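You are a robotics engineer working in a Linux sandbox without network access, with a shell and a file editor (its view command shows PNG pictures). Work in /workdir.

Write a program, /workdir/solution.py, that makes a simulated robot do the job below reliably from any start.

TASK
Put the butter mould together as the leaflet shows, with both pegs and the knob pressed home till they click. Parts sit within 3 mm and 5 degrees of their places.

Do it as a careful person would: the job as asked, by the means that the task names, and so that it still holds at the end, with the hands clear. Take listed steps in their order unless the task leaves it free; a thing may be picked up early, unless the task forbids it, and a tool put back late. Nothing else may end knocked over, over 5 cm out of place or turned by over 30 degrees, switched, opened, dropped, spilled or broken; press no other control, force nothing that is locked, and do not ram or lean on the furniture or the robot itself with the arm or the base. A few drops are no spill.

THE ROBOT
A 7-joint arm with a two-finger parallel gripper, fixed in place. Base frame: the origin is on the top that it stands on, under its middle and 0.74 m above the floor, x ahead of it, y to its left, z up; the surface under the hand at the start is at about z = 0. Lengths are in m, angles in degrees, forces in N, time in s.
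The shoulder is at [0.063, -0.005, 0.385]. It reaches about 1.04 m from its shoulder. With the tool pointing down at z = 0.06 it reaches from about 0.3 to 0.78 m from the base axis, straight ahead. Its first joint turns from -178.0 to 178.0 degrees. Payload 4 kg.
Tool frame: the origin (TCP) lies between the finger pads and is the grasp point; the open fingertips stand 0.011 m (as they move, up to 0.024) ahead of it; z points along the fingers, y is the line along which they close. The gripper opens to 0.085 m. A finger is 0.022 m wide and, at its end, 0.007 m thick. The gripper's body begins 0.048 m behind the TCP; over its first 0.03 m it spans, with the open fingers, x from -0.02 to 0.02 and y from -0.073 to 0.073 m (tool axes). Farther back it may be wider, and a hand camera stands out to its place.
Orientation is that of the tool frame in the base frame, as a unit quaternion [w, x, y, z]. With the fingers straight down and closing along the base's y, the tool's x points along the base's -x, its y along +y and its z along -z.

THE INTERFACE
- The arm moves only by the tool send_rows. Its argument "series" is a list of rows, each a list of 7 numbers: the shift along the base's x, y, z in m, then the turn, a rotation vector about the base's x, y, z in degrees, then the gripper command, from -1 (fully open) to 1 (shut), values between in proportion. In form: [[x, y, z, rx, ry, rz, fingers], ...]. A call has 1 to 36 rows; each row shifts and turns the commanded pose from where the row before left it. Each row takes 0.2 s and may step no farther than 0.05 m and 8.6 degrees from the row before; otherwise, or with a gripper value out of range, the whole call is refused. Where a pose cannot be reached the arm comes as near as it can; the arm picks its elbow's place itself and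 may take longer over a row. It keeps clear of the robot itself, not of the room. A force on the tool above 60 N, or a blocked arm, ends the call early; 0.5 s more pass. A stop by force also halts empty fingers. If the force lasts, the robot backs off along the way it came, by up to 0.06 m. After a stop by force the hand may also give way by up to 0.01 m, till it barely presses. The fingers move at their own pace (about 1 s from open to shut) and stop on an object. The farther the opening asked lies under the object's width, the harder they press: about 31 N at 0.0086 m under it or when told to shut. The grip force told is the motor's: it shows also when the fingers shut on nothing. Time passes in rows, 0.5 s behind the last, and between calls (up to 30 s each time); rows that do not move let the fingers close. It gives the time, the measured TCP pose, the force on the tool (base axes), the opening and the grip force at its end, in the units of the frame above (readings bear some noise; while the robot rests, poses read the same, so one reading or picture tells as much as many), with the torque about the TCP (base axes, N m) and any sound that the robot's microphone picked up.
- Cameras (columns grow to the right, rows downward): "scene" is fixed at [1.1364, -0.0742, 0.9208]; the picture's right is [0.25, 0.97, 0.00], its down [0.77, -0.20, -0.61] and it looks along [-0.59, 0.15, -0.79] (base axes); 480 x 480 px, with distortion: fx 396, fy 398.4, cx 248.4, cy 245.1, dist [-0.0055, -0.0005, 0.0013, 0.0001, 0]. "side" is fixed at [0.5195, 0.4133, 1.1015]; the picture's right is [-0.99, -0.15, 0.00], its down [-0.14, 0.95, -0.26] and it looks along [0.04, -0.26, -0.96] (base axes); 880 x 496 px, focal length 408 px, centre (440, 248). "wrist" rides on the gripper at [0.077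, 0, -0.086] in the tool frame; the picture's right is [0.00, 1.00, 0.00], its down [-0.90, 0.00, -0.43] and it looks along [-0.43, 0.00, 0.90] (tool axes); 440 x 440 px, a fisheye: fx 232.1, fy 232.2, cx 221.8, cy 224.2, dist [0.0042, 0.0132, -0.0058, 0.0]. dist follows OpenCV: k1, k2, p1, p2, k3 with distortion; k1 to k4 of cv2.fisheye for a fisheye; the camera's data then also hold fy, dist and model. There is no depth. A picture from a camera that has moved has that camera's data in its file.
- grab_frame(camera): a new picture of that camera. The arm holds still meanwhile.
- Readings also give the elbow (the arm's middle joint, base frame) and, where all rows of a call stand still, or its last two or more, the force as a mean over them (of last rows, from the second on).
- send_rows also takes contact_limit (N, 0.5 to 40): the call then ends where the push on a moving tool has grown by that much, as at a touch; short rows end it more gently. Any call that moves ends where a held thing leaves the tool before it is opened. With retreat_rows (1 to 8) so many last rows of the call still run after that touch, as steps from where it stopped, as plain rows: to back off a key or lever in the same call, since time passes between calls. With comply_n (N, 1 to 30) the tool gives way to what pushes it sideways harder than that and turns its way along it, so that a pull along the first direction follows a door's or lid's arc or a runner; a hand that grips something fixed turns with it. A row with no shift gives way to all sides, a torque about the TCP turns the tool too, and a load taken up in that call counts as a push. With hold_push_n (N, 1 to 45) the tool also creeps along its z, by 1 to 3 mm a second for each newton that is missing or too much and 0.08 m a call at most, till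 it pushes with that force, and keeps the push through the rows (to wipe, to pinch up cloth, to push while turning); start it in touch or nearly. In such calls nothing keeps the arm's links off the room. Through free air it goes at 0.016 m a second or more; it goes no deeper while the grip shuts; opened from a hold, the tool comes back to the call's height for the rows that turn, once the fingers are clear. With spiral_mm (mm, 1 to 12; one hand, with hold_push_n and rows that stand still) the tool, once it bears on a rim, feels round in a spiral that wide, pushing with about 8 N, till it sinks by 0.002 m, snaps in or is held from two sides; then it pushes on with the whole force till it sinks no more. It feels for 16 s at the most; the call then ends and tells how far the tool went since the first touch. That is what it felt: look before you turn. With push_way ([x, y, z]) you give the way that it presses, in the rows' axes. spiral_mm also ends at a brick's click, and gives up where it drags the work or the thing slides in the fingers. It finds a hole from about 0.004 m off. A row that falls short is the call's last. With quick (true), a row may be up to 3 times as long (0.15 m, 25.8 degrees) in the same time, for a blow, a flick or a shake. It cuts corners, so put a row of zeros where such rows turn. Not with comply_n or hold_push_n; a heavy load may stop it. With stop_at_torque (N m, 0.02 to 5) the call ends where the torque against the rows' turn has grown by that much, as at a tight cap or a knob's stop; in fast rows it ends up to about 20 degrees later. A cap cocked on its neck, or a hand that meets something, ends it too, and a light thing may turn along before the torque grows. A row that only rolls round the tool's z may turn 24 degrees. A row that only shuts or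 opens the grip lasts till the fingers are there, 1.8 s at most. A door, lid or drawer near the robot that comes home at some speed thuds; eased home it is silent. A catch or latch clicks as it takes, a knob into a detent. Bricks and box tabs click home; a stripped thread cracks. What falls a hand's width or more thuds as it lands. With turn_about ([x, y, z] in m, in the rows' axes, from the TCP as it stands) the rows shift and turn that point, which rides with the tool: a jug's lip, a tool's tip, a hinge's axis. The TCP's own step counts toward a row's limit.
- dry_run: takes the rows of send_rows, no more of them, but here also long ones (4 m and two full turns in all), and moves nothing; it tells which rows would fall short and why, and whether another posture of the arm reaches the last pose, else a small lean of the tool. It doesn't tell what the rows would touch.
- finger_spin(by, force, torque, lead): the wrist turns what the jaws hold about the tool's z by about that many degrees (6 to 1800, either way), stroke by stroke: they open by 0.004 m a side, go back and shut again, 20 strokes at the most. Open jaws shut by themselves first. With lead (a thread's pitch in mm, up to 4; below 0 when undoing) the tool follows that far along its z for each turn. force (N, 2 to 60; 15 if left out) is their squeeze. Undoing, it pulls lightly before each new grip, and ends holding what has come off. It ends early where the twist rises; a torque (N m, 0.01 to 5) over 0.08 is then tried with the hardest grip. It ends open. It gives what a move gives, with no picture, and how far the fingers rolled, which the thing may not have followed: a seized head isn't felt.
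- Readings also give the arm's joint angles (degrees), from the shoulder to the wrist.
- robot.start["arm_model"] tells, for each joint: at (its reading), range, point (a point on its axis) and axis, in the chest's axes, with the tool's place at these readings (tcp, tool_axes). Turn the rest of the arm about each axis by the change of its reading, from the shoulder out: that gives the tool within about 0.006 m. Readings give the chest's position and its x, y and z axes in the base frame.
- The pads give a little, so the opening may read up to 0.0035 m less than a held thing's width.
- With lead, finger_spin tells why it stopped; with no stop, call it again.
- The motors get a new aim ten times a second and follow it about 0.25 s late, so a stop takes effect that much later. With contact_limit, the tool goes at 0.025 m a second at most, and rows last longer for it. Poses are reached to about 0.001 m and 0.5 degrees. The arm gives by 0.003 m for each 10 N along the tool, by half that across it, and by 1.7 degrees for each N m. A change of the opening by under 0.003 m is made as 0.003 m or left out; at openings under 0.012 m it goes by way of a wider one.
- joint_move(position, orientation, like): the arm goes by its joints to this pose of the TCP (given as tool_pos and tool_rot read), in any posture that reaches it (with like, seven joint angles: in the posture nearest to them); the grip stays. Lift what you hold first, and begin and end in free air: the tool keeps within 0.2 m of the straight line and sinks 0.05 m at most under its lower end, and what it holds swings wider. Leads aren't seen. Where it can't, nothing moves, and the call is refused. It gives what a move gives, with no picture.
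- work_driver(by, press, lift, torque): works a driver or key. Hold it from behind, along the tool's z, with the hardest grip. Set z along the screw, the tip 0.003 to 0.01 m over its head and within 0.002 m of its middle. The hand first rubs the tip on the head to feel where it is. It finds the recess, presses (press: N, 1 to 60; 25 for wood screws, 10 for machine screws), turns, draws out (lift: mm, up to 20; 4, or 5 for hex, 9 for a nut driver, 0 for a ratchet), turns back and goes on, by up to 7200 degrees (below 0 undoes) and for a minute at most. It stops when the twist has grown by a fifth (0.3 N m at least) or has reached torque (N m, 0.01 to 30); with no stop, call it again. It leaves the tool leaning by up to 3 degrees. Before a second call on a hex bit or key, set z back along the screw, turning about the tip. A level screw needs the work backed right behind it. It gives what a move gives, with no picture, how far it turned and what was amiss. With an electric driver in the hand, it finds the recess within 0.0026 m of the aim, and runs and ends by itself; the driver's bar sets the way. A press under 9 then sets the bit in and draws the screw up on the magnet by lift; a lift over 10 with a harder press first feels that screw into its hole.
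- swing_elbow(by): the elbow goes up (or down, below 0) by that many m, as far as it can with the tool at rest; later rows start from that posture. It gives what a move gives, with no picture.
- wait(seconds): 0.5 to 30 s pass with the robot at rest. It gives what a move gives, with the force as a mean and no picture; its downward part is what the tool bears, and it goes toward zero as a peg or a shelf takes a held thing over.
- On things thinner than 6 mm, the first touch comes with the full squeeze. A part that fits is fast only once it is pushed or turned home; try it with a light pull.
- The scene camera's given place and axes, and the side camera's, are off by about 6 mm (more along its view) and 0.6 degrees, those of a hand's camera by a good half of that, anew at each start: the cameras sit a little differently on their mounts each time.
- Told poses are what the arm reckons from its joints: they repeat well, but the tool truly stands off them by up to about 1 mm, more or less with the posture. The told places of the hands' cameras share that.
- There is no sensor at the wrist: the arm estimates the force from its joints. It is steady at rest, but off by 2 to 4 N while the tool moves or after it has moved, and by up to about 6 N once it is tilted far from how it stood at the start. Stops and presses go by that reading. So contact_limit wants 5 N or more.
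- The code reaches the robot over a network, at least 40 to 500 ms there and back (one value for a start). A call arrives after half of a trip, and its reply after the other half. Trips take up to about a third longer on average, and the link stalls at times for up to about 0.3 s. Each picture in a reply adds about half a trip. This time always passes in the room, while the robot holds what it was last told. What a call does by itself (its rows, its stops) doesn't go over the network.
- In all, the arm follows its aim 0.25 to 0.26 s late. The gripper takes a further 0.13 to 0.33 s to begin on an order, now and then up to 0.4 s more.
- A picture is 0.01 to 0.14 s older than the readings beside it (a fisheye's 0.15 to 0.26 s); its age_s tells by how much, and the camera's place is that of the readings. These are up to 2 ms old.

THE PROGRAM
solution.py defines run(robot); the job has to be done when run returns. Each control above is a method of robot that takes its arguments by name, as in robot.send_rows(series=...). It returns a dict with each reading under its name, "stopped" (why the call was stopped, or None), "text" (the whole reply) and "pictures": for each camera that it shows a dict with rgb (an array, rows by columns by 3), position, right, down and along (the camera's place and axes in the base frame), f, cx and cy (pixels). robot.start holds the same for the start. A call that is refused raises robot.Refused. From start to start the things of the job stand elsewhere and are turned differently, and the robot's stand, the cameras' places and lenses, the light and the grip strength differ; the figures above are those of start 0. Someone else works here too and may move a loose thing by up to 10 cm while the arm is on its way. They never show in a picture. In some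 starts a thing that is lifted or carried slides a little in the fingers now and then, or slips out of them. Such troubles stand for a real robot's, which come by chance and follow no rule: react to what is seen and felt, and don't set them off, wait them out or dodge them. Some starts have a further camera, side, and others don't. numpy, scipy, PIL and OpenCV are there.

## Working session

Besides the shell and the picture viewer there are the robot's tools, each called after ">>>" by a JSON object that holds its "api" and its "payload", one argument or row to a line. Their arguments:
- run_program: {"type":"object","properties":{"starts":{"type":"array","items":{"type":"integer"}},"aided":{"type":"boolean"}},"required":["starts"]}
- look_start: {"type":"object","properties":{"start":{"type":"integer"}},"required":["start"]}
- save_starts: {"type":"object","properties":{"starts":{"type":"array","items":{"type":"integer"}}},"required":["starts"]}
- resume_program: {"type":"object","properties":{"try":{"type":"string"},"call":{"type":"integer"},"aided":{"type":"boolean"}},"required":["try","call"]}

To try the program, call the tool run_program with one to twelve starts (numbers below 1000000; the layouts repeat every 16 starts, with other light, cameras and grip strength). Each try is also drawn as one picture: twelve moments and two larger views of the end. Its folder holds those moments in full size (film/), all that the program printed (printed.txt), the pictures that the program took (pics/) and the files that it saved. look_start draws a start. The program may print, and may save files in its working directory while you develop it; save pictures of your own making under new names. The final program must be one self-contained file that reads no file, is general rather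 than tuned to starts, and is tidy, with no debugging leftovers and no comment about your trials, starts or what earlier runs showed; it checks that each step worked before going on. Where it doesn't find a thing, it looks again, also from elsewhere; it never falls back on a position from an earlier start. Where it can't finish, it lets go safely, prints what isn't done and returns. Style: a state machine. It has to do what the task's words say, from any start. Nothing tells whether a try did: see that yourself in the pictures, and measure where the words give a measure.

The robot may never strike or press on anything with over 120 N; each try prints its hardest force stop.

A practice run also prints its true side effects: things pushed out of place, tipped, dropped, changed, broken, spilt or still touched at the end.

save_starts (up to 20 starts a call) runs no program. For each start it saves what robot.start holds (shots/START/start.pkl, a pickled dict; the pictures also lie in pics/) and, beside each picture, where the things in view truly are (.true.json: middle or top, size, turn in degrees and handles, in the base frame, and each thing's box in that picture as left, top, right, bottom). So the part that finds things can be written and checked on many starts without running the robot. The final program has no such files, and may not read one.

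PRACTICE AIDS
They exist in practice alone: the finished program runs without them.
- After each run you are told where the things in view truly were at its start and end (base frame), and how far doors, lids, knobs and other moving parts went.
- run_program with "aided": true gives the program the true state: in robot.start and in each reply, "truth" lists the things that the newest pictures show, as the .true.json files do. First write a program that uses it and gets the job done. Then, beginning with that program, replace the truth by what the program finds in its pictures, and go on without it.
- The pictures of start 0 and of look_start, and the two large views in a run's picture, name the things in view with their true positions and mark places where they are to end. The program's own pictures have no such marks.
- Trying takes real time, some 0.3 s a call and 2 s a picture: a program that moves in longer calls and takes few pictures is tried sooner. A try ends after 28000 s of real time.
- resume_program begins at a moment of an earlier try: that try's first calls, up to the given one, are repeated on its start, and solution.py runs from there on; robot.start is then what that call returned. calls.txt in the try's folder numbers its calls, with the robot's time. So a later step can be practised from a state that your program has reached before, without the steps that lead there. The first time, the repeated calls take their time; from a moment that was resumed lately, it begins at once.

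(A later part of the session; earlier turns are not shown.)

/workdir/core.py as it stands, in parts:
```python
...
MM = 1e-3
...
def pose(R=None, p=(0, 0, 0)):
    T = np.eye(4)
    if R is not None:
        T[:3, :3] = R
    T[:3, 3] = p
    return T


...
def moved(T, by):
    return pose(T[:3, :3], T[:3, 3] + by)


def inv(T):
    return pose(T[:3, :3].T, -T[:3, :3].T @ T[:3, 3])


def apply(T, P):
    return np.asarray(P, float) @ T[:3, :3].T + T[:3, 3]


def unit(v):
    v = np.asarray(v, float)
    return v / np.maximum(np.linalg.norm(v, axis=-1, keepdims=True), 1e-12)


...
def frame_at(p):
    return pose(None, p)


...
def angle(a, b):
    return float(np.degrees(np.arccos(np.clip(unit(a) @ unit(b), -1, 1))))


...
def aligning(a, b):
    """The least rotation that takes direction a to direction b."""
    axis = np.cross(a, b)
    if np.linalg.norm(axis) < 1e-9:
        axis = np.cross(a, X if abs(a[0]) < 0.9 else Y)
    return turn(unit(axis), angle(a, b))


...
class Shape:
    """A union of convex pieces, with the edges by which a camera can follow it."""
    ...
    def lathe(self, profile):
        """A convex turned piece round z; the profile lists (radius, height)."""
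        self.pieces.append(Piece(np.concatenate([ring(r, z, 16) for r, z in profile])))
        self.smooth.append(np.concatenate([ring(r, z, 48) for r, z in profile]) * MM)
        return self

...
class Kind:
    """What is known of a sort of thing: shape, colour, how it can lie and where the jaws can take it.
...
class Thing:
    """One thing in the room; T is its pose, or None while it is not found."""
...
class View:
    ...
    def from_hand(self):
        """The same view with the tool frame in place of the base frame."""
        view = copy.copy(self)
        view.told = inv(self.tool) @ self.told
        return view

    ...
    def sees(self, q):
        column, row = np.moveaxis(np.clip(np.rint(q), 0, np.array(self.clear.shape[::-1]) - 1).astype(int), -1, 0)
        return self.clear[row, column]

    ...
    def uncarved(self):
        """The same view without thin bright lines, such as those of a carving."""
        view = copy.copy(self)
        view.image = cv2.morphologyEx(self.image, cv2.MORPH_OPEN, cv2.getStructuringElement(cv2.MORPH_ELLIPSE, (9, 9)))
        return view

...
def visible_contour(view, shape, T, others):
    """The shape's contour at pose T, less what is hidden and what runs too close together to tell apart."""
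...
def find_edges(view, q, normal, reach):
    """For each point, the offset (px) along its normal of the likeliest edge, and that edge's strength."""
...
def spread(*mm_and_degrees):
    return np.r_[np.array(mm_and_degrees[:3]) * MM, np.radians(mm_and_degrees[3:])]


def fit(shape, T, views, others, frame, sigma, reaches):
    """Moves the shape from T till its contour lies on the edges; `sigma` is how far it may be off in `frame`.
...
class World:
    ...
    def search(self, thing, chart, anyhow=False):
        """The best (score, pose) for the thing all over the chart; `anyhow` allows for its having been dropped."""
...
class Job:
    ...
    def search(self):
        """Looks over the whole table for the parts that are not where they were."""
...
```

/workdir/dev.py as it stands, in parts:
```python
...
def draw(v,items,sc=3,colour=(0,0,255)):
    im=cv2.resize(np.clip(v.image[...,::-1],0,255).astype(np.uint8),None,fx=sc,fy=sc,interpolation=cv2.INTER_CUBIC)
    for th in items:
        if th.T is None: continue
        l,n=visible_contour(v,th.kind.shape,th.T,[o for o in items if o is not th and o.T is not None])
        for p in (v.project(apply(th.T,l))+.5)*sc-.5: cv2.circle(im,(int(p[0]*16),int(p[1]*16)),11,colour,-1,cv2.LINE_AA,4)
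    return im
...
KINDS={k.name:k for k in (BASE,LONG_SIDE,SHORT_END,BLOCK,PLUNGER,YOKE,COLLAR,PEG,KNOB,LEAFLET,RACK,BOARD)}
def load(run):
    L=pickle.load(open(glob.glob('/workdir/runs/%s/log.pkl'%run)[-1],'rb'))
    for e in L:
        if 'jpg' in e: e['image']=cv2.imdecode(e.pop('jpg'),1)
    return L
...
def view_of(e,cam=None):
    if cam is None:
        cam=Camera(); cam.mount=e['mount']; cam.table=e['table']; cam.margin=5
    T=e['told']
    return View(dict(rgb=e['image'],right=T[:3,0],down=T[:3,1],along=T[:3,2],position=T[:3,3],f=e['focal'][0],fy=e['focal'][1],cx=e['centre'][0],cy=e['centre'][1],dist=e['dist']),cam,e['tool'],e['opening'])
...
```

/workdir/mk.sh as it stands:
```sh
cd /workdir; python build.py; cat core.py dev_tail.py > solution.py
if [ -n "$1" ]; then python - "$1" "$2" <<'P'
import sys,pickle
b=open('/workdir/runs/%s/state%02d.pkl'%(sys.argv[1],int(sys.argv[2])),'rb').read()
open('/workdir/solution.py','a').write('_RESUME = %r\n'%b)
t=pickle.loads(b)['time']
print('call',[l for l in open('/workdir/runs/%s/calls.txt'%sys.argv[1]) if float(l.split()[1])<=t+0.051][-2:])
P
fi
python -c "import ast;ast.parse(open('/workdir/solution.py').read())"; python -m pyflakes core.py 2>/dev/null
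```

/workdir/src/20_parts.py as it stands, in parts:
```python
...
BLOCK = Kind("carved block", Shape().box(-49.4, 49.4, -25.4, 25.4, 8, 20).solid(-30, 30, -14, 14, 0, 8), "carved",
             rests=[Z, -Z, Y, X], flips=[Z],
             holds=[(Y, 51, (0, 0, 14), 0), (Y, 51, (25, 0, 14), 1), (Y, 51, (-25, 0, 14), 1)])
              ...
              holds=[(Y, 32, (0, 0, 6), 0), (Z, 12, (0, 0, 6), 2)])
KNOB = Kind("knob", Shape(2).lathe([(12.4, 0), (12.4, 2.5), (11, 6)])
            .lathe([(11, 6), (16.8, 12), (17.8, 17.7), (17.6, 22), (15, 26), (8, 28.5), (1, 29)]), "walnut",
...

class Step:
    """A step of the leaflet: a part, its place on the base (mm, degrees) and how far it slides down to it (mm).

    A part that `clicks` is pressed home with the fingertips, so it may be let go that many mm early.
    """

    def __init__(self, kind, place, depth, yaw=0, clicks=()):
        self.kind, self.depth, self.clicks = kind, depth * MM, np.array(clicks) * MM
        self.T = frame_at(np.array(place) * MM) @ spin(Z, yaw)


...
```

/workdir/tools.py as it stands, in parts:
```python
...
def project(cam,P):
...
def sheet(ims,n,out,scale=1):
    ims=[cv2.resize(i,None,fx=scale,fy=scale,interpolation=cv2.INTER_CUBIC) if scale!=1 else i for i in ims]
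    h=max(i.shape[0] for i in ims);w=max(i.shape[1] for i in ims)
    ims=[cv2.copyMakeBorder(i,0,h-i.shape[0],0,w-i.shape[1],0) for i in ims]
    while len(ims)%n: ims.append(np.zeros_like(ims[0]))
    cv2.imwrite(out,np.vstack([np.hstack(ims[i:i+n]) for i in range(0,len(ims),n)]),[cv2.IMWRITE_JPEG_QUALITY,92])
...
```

View /workdir/v/a.jpg

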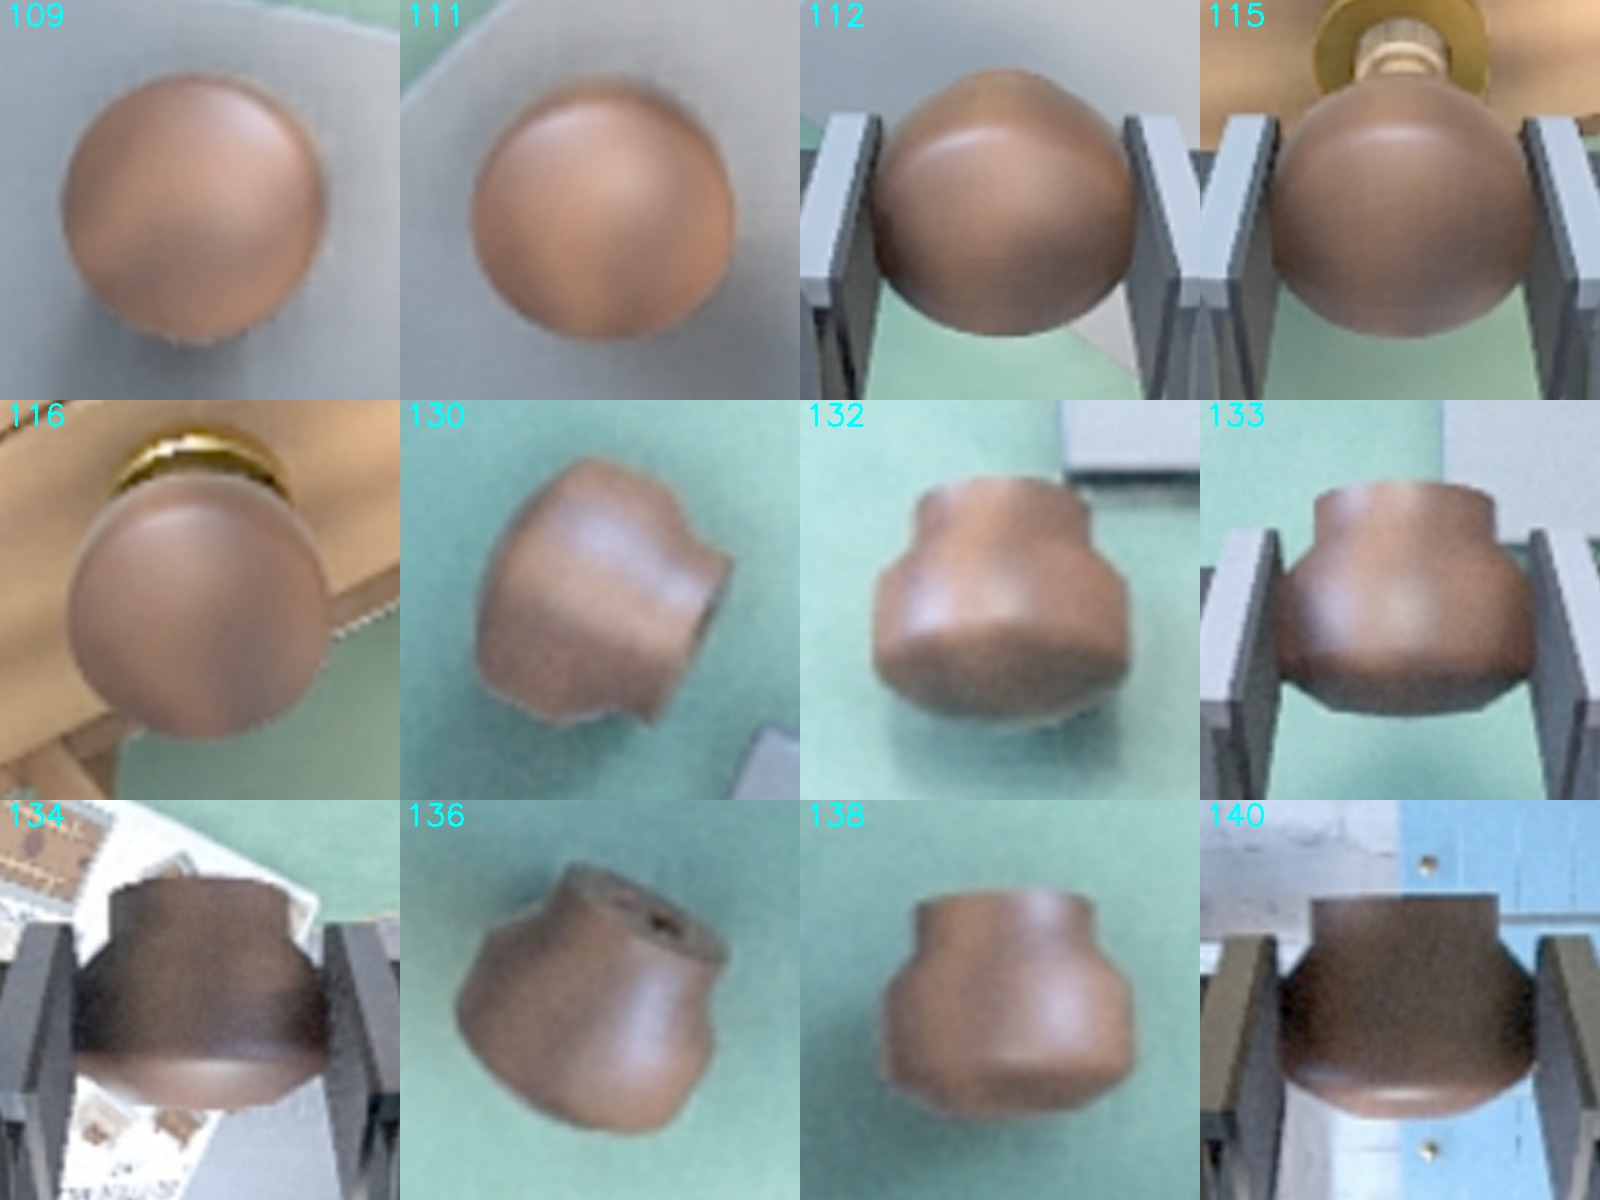

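```bash
cd /workdir; cat > k2.py <<'E'
from dev import *
import tools,sys
from scipy.optimize import minimize
L=load('015_start15'); M=load('015_start11')
def shape(p):
    r0,z1,z2,r2,z3,r4,z4=p
    return Shape(2).lathe([(r0,0),(r0,z1)]).lathe([(r0,z1),(r2,z2),(r2,z3),(r4,z4),(0.5,29)])
p=np.array([13,6.5,13,18,23,8,28.5])
sets=[]
for LL,ns in ((L,(130,131,132)),(L,(136,137,138)),(L,(133,)),(L,(134,)),(L,(139,)),(L,(140,)),(M,(109,110,111)),(M,(112,))):
    e=LL[ns[0]]; tr=[t for t in e['truth'] if t['name']=='plunger knob'][0]
    T=[T for nm,T in e['things'] if nm=='knob'][0]
    z=T[:3,2].copy()
    if tr['tilt']>80: z[2]=0
    elif tr['tilt']<7: z=Z
    R=aligning(Z,unit(z)); T=pose(R,np.array(tr['centre'])-R@(0,0,.0145))
    sets.append([[view_of(LL[n]) for n in ns],T])
def refit(sh,reaches,s=1):
    for st in sets:
        st[1]=fit(sh,st[1],st[0],[],frame_at(apply(st[1],(0,0,.0145))),spread(1,1,1,3,3,3)*s,reaches)[0]
def cost(p):
    sh=shape(p); c=0;n=0
    for V,T in sets:
        T=fit(sh,T,V,[],frame_at(apply(T,(0,0,.0145))),spread(1,1,1,3,3,3),(3,3))[0]
        for v in V:
            l,nr=visible_contour(v,sh,T,[]); off,st=find_edges(v,v.project(apply(T,l)),nr,3)
            w=np.clip((st-4)/12,0,1); c+=(w*np.minimum(off**2,2.)).sum(); n+=w.sum()
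    return c/n
for it in range(4):
    refit(shape(p),(7,6,5,4,3,3))
    c=cost(p)
    for k in range(7):
        for d in (.6,-.6,.25,-.25):
            while True:
                q=p.copy(); q[k]+=d
                if q[6]>28.95: break
                cc=cost(q)
                if cc<c-1e-4: p,c=q,cc
                else: break
    print(p,c)
ims=[];K=Kind('k',shape(p),'walnut')
for V,T in sets:
    v=V[-1]; print(apply(T,(0,0,.0145))*1e3,angle(T[:3,2],Z))
    im=draw(v,[Thing(K,T)],6); m=apply(T,(0,0,.0145)); c=v.project(m)*6; h=int(232*6*.028/np.linalg.norm(v.eye-m))
    ims.append(cv2.resize(cv2.getRectSubPix(im,(2*h,2*h),(float(c[0]),float(c[1]))),(400,400),interpolation=cv2.INTER_AREA))
tools.sheet(ims,4,'/workdir/v/a.jpg',1)
E
time python k2.py
```

```text
[13.    5.2  13.85 17.65 23.6   9.2  28.5 ] 0.33841460726077055
[12.75  4.95 14.1  17.65 23.6   9.2  28.5 ] 0.3086704925262472
[12.75  4.95 14.1  17.65 23.6   9.2  28.5 ] 0.305760238044347
[12.75  4.95 14.35 17.65 23.6   9.8  28.5 ] 0.304125782222821
[238.94 479.55  19.1 ] 89.44143966695334
[100.06 438.23  17.55] 89.38259865201735
[238.68 480.71  91.67] 87.97221777634721
[419.75 131.16 190.48] 1.1230075594657176
[100.65 437.7   92.39] 88.34184938088079
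[419.35 132.69 191.53] 2.765463287486801
[333.03 467.97  23.15] 9.09190327291678
[333.74 467.73  96.92] 5.780324150255782
real	0m11.767s
user	0m11.927s
sys	0m0.316s
```

View /workdir/v/a.jpg

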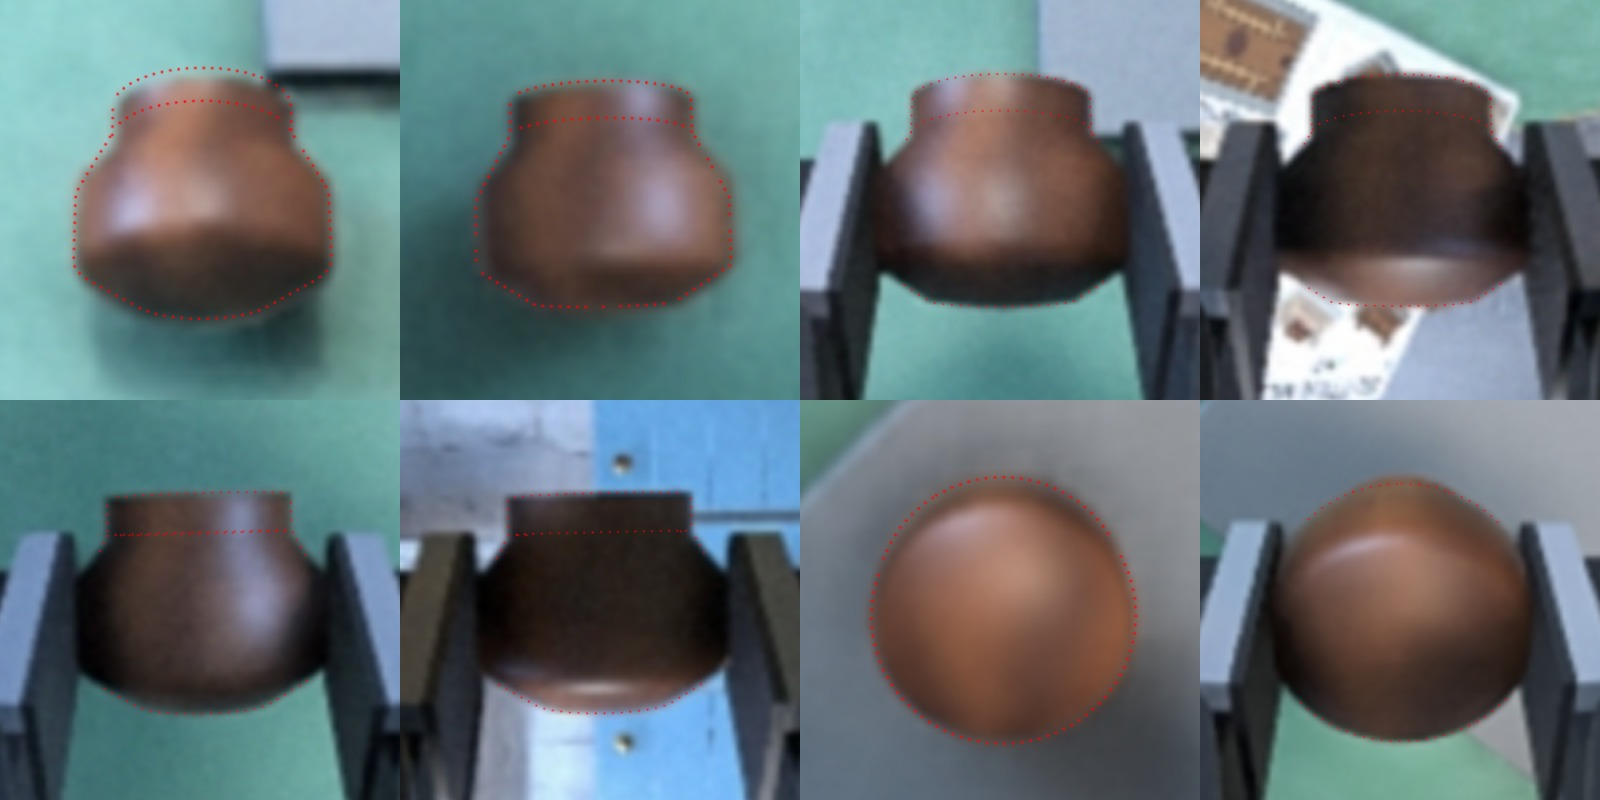

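```bash
cd /workdir; python - <<'E'
import re
s=open('src/20_parts.py').read()
a=s.index('KNOB = Kind('); b=s.index('class Step')
s=s[:a]+'''KNOB = Kind("knob", Shape(2).lathe([(12.8, 0), (12.8, 12)]).lathe([(10.7, 1), (17.7, 14.3), (17.7, 23.6), (9.5, 28.6), (1, 29)]),
            "walnut", rests=[Z, X, -Z, (1, 0, 0.34)], round=True, holds=[(Y, 35.4, (0, 0, 18), 0), (Z, 29, (0, 0, 14.5), 3)])


'''+s[b:]
open('src/20_parts.py','w').write(s)
E
sh mk.sh; cat > s1.py <<'E'
from dev import *
import sys
def profile(view,kind,seat,down,ds):
    view=view.uncarved() if kind is BLOCK else view
    out=[]
    for d in ds:
        T=moved(seat,down*d*MM)
        if len(out)%6==0: local,normal=visible_contour(view,kind.shape,T,[])
        P=apply(T,local); q=view.project(P)
        flow=np.abs(((view.project(P+down*MM)-q)*normal).sum(1))
        w=np.clip(flow/1.0,0,1)**2*view.sees(q)
        off,st=find_edges(view,q,normal,2)
        out.append(w@(np.clip((st-4)/10,0,1)*np.exp(-.5*(off/1.0)**2))/(w.sum()+3))
    return np.array(out)
ds=np.arange(-2,14.1,.5)
names={'collar':'stop collar','peg':'yoke peg','knob':'plunger knob'}
for run in sys.argv[1:]:
    L=load(run)
    for e in L:
        if e['state'] in('lift','align') and e['grip'] is not None and 'plan_grip' in e:
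            k=KINDS[e['part']]; v=view_of(e); seat=inv(e['plan_grip']); down=unit(-v.tool[2,:3]*(1,0,1))
            p=profile(v.from_hand(),k,seat,down,ds)
            m=apply(v.tool@seat,k.middle); t=[t for t in e['truth'] if t['name']==names.get(k.name,k.name)]
            tr=min(t,key=lambda t:np.linalg.norm(t['centre']-m))['centre']-m if t else np.full(3,np.nan)
            i=p.argmax(); null=p[np.abs(ds)<=1].max(); far=p[ds>=2.5]
            print(run[4:],e['n'],e['state'][:2],k.name[:7],'true',(v.tool[:3,:3].T@tr*1e3).round(1),'best %.1f'%ds[i],'null %.2f far %.2f@%.1f'%(null,far.max(),ds[ds>=2.5][far.argmax()]),'SLID' if far.max()>null else '')
E
python s1.py 015_start11 015_start15 015_start1 015_start0 > v/s1.txt; wc -l v/s1.txt; awk '{print}' v/s1.txt | python -c "
import sys,re
rows=[l.rstrip() for l in sys.stdin]
for l in rows:
    m=re.search(r'null (\S+) far (\S+)@',l); a,b=map(float,m.groups())
    if b>a-0.2: print(re.sub(' +',' ',l))
"
```

```text
164 v/s1.txt
start11 14 li carved true [ 0.3 0.7 -0.1] best 0.0 null 0.61 far 0.50@4.0
start11 16 al carved true [ 0.4 -0.4 -0.1] best 0.5 null 0.42 far 0.34@4.5
start11 18 al carved true [ 0.3 -1. 0.2] best 0.5 null 0.65 far 0.49@4.5
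start11 36 li long si true [ 0.6 -0.4 0.5] best 0.5 null 0.47 far 0.44@10.0
start11 37 al long si true [ 0.2 0.7 -0.3] best 0.0 null 0.47 far 0.37@9.0
start11 38 al long si true [ 0.9 -0.1 0.1] best 10.0 null 0.39 far 0.46@10.0 SLID
start11 39 al long si true [ 0.9 -0.5 0. ] best 0.5 null 0.44 far 0.37@10.0
start11 40 al long si true [ 0.6 -0.4 -0.1] best 0.0 null 0.49 far 0.33@9.0
start11 41 al long si true [ 0.7 -0.4 -0.4] best 0.0 null 0.49 far 0.34@9.0
start11 42 al long si true [0.2 0. 0.5] best 0.5 null 0.47 far 0.42@10.0
start11 43 al long si true [0.3 0. 0.1] best 0.5 null 0.47 far 0.41@10.0
start11 57 al short e true [ 0.6 0.1 -0.4] best -0.5 null 0.59 far 0.39@3.0
start11 59 al short e true [ 0.1 -0.2 -0.7] best -0.5 null 0.50 far 0.36@3.0
start11 66 al plunger true [ 0.8 -0.1 0.1] best 1.5 null 0.59 far 0.44@4.0
start11 67 al plunger true [ 1. 0.2 -0.2] best 1.5 null 0.63 far 0.51@2.5
start11 72 li yoke true [-0.1 0.5 0.9] best 0.5 null 0.51 far 0.32@2.5
start11 73 al yoke true [-0.7 -0.2 0.7] best 1.0 null 0.65 far 0.47@2.5
start11 89 li peg true [-0.1 0.3 0.6] best 0.0 null 0.36 far 0.24@2.5
start11 90 al peg true [1.3 0.9 0.9] best 1.5 null 0.41 far 0.35@2.5
start11 91 al peg true [0.6 0.2 0.8] best 2.0 null 0.59 far 0.62@2.5 SLID
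start11 93 al peg true [1.3 0.2 1.1] best 2.0 null 0.63 far 0.56@2.5
start15 15 al carved true [-0. -0.1 0.1] best 0.5 null 0.69 far 0.52@5.0
start15 25 li long si true [-0.2 -0.2 0.9] best 1.0 null 0.58 far 0.40@2.5
start15 28 al long si true [ 0.3 -0.4 0.6] best 1.5 null 0.52 far 0.53@9.5 SLID
start15 33 li long si true [ 0.1 -0. 1.1] best 1.5 null 0.50 far 0.48@9.0
start15 49 li short e true [-0.2 -0.1 -0.1] best -0.5 null 0.50 far 0.34@4.5
start15 50 al short e true [0.4 0.6 0.9] best 0.0 null 0.55 far 0.36@9.0
start15 51 al short e true [0.6 0.6 0.1] best 0.0 null 0.51 far 0.34@4.0
start15 62 li plunger true [ 1.2 -0. 0.2] best 1.5 null 0.58 far 0.48@4.0
start15 82 li peg true [ 0.7 -0.4 0.7] best -0.5 null 0.39 far 0.26@2.5
start15 88 al peg true [0.5 0.2 2.1] best 1.5 null 0.58 far 0.45@4.5
start15 89 al peg true [0.9 0.7 1.5] best 1.5 null 0.54 far 0.37@2.5
start15 90 al peg true [ 1.2 -0.1 1.7] best 2.0 null 0.39 far 0.61@2.5 SLID
start15 91 al peg true [ 1.3 -0.5 1.2] best 2.0 null 0.32 far 0.63@2.5 SLID
start15 94 al peg true [0.6 0.3 1.7] best 1.5 null 0.46 far 0.37@2.5
start15 95 al peg true [0.3 0.3 1.8] best 2.0 null 0.42 far 0.40@2.5
start15 110 al peg true [-2.4 0.1 1.5] best 3.5 null 0.32 far 0.70@3.5 SLID
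start15 111 al peg true [-2.1 -0.1 1.7] best 3.5 null 0.24 far 0.71@3.5 SLID
start15 112 al peg true [-1.8 -0.1 1.5] best 4.0 null 0.38 far 0.70@4.0 SLID
start15 113 al peg true [-1.6 -0.4 1.8] best 3.5 null 0.31 far 0.71@3.5 SLID
start15 114 al peg true [-1.3 -0.4 1.6] best 3.0 null 0.43 far 0.63@3.0 SLID
start15 134 al knob true [-0.3 0.1 3.9] best 2.0 null 0.49 far 0.51@2.5 SLID
start15 135 al knob true [-0.2 0.5 4.1] best 2.0 null 0.35 far 0.59@2.5 SLID
start15 139 li knob true [-0.4 -0.5 3.8] best 1.0 null 0.48 far 0.45@2.5
start15 140 al knob true [-1.2 -0.4 3.9] best 0.0 null 0.60 far 0.42@4.5
start15 144 li knob true [ 0.6 -0.4 2.5] best 3.0 null 0.36 far 0.64@3.0 SLID
start1 15 al carved true [ 0.8 0.3 -0.2] best 1.0 null 0.66 far 0.47@5.5
start1 23 al long si true [-0.5 -0.6 1. ] best 0.5 null 0.52 far 0.35@3.0
start1 24 al long si true [-0.4 -0. 0.8] best 0.5 null 0.46 far 0.37@3.5
start1 25 al long si true [-0.2 -0.2 -0.1] best 0.0 null 0.47 far 0.33@3.5
start1 31 al long si true [-0.2 -0.4 0.7] best 0.5 null 0.45 far 0.36@3.5
start1 32 al long si true [-0.4 -0.3 -0.1] best 0.5 null 0.46 far 0.33@4.0
start1 48 li short e true [ 0.5 -0.5 0.6] best 4.0 null 0.38 far 0.38@4.0 SLID
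start1 51 al short e true [0.6 0.1 0.9] best 1.5 null 0.56 far 0.44@2.5
start1 68 al yoke true [0.8 0.1 6.5] best 6.0 null 0.09 far 0.81@6.0 SLID
start1 69 al yoke true [-0.1 0.4 7.1] best 6.5 null 0.16 far 0.72@6.5 SLID
start0 14 li carved true [-0.5 -0.5 -0.3] best 0.0 null 0.69 far 0.50@4.5
start0 15 al carved true [-0.1 0.3 2.8] best 2.5 null 0.27 far 0.48@2.5 SLID
start0 16 al carved true [-1.1 0.3 3.6] best 3.5 null 0.32 far 0.47@3.5 SLID
start0 17 al carved true [-1.1 0.2 2.9] best 3.0 null 0.52 far 0.56@3.0 SLID
start0 18 al carved true [-1.1 0. 3.5] best 2.0 null 0.36 far 0.46@2.5 SLID
start0 36 li long si true [ 0.5 -0.4 1.2] best 1.0 null 0.48 far 0.37@2.5
start0 37 al long si true [0. 0.5 1.2] best 0.5 null 0.42 far 0.32@10.0
start0 38 al long si true [-0.7 -0.1 0.6] best 1.0 null 0.41 far 0.28@10.0
start0 39 al long si true [-0.8 -0.2 0.6] best 0.5 null 0.39 far 0.32@3.5
```

```bash
cd /workdir; cat > k3.py <<'E'
from dev import *
import tools,sys
ims=[]
for a in sys.argv[1:]:
    run,ns=a.split(':'); L=load(run)
    for n in map(int,ns.split(',')):
        e=L[n]; v=view_of(e); k=KINDS[e['part']]; v.image=np.clip((e['image']/255.)**.7*255,0,255).astype(np.float32)
        T=e['tool']@inv(e['plan_grip']) if e['grip'] is not None else [T for nm,T in e['things'] if nm==k.name][0]
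        m=apply(T,k.middle); c=v.project(m)*6
        im=draw(v,[Thing(k,T)],6); d=np.linalg.norm(v.eye-m); h=int(232*6*(k.radius+.006)/d)
        im=cv2.resize(cv2.getRectSubPix(im,(2*h,2*h),(float(c[0]),float(c[1]))),(400,400),interpolation=cv2.INTER_AREA); cv2.putText(im,str(n),(5,25),0,1,(255,255,0),2); ims.append(im)
tools.sheet(ims,4,'/workdir/v/a.jpg',1)
E
python k3.py 015_start11:80,83,89,90,93 015_start15:82,88,90,109,110,112; grep -n -A12 "^lift peg" runs/015_start15/log.txt | grep -E "lift|align" | head -20
```

```text
201:lift peg t588.5 pic 78
213:lift peg t657.6 pic 82
217-align peg t674.8 pic 83
230:lift peg t739.2 pic 87
234-align peg t757.8 pic 88
238-align peg t765.0 pic 89
299:lift peg t890.3 pic 101
312:lift peg t937.3 pic 105
325:lift peg t993.8 pic 109
329-align peg t1013.0 pic 110
336-align peg t1019.6 pic 112
```

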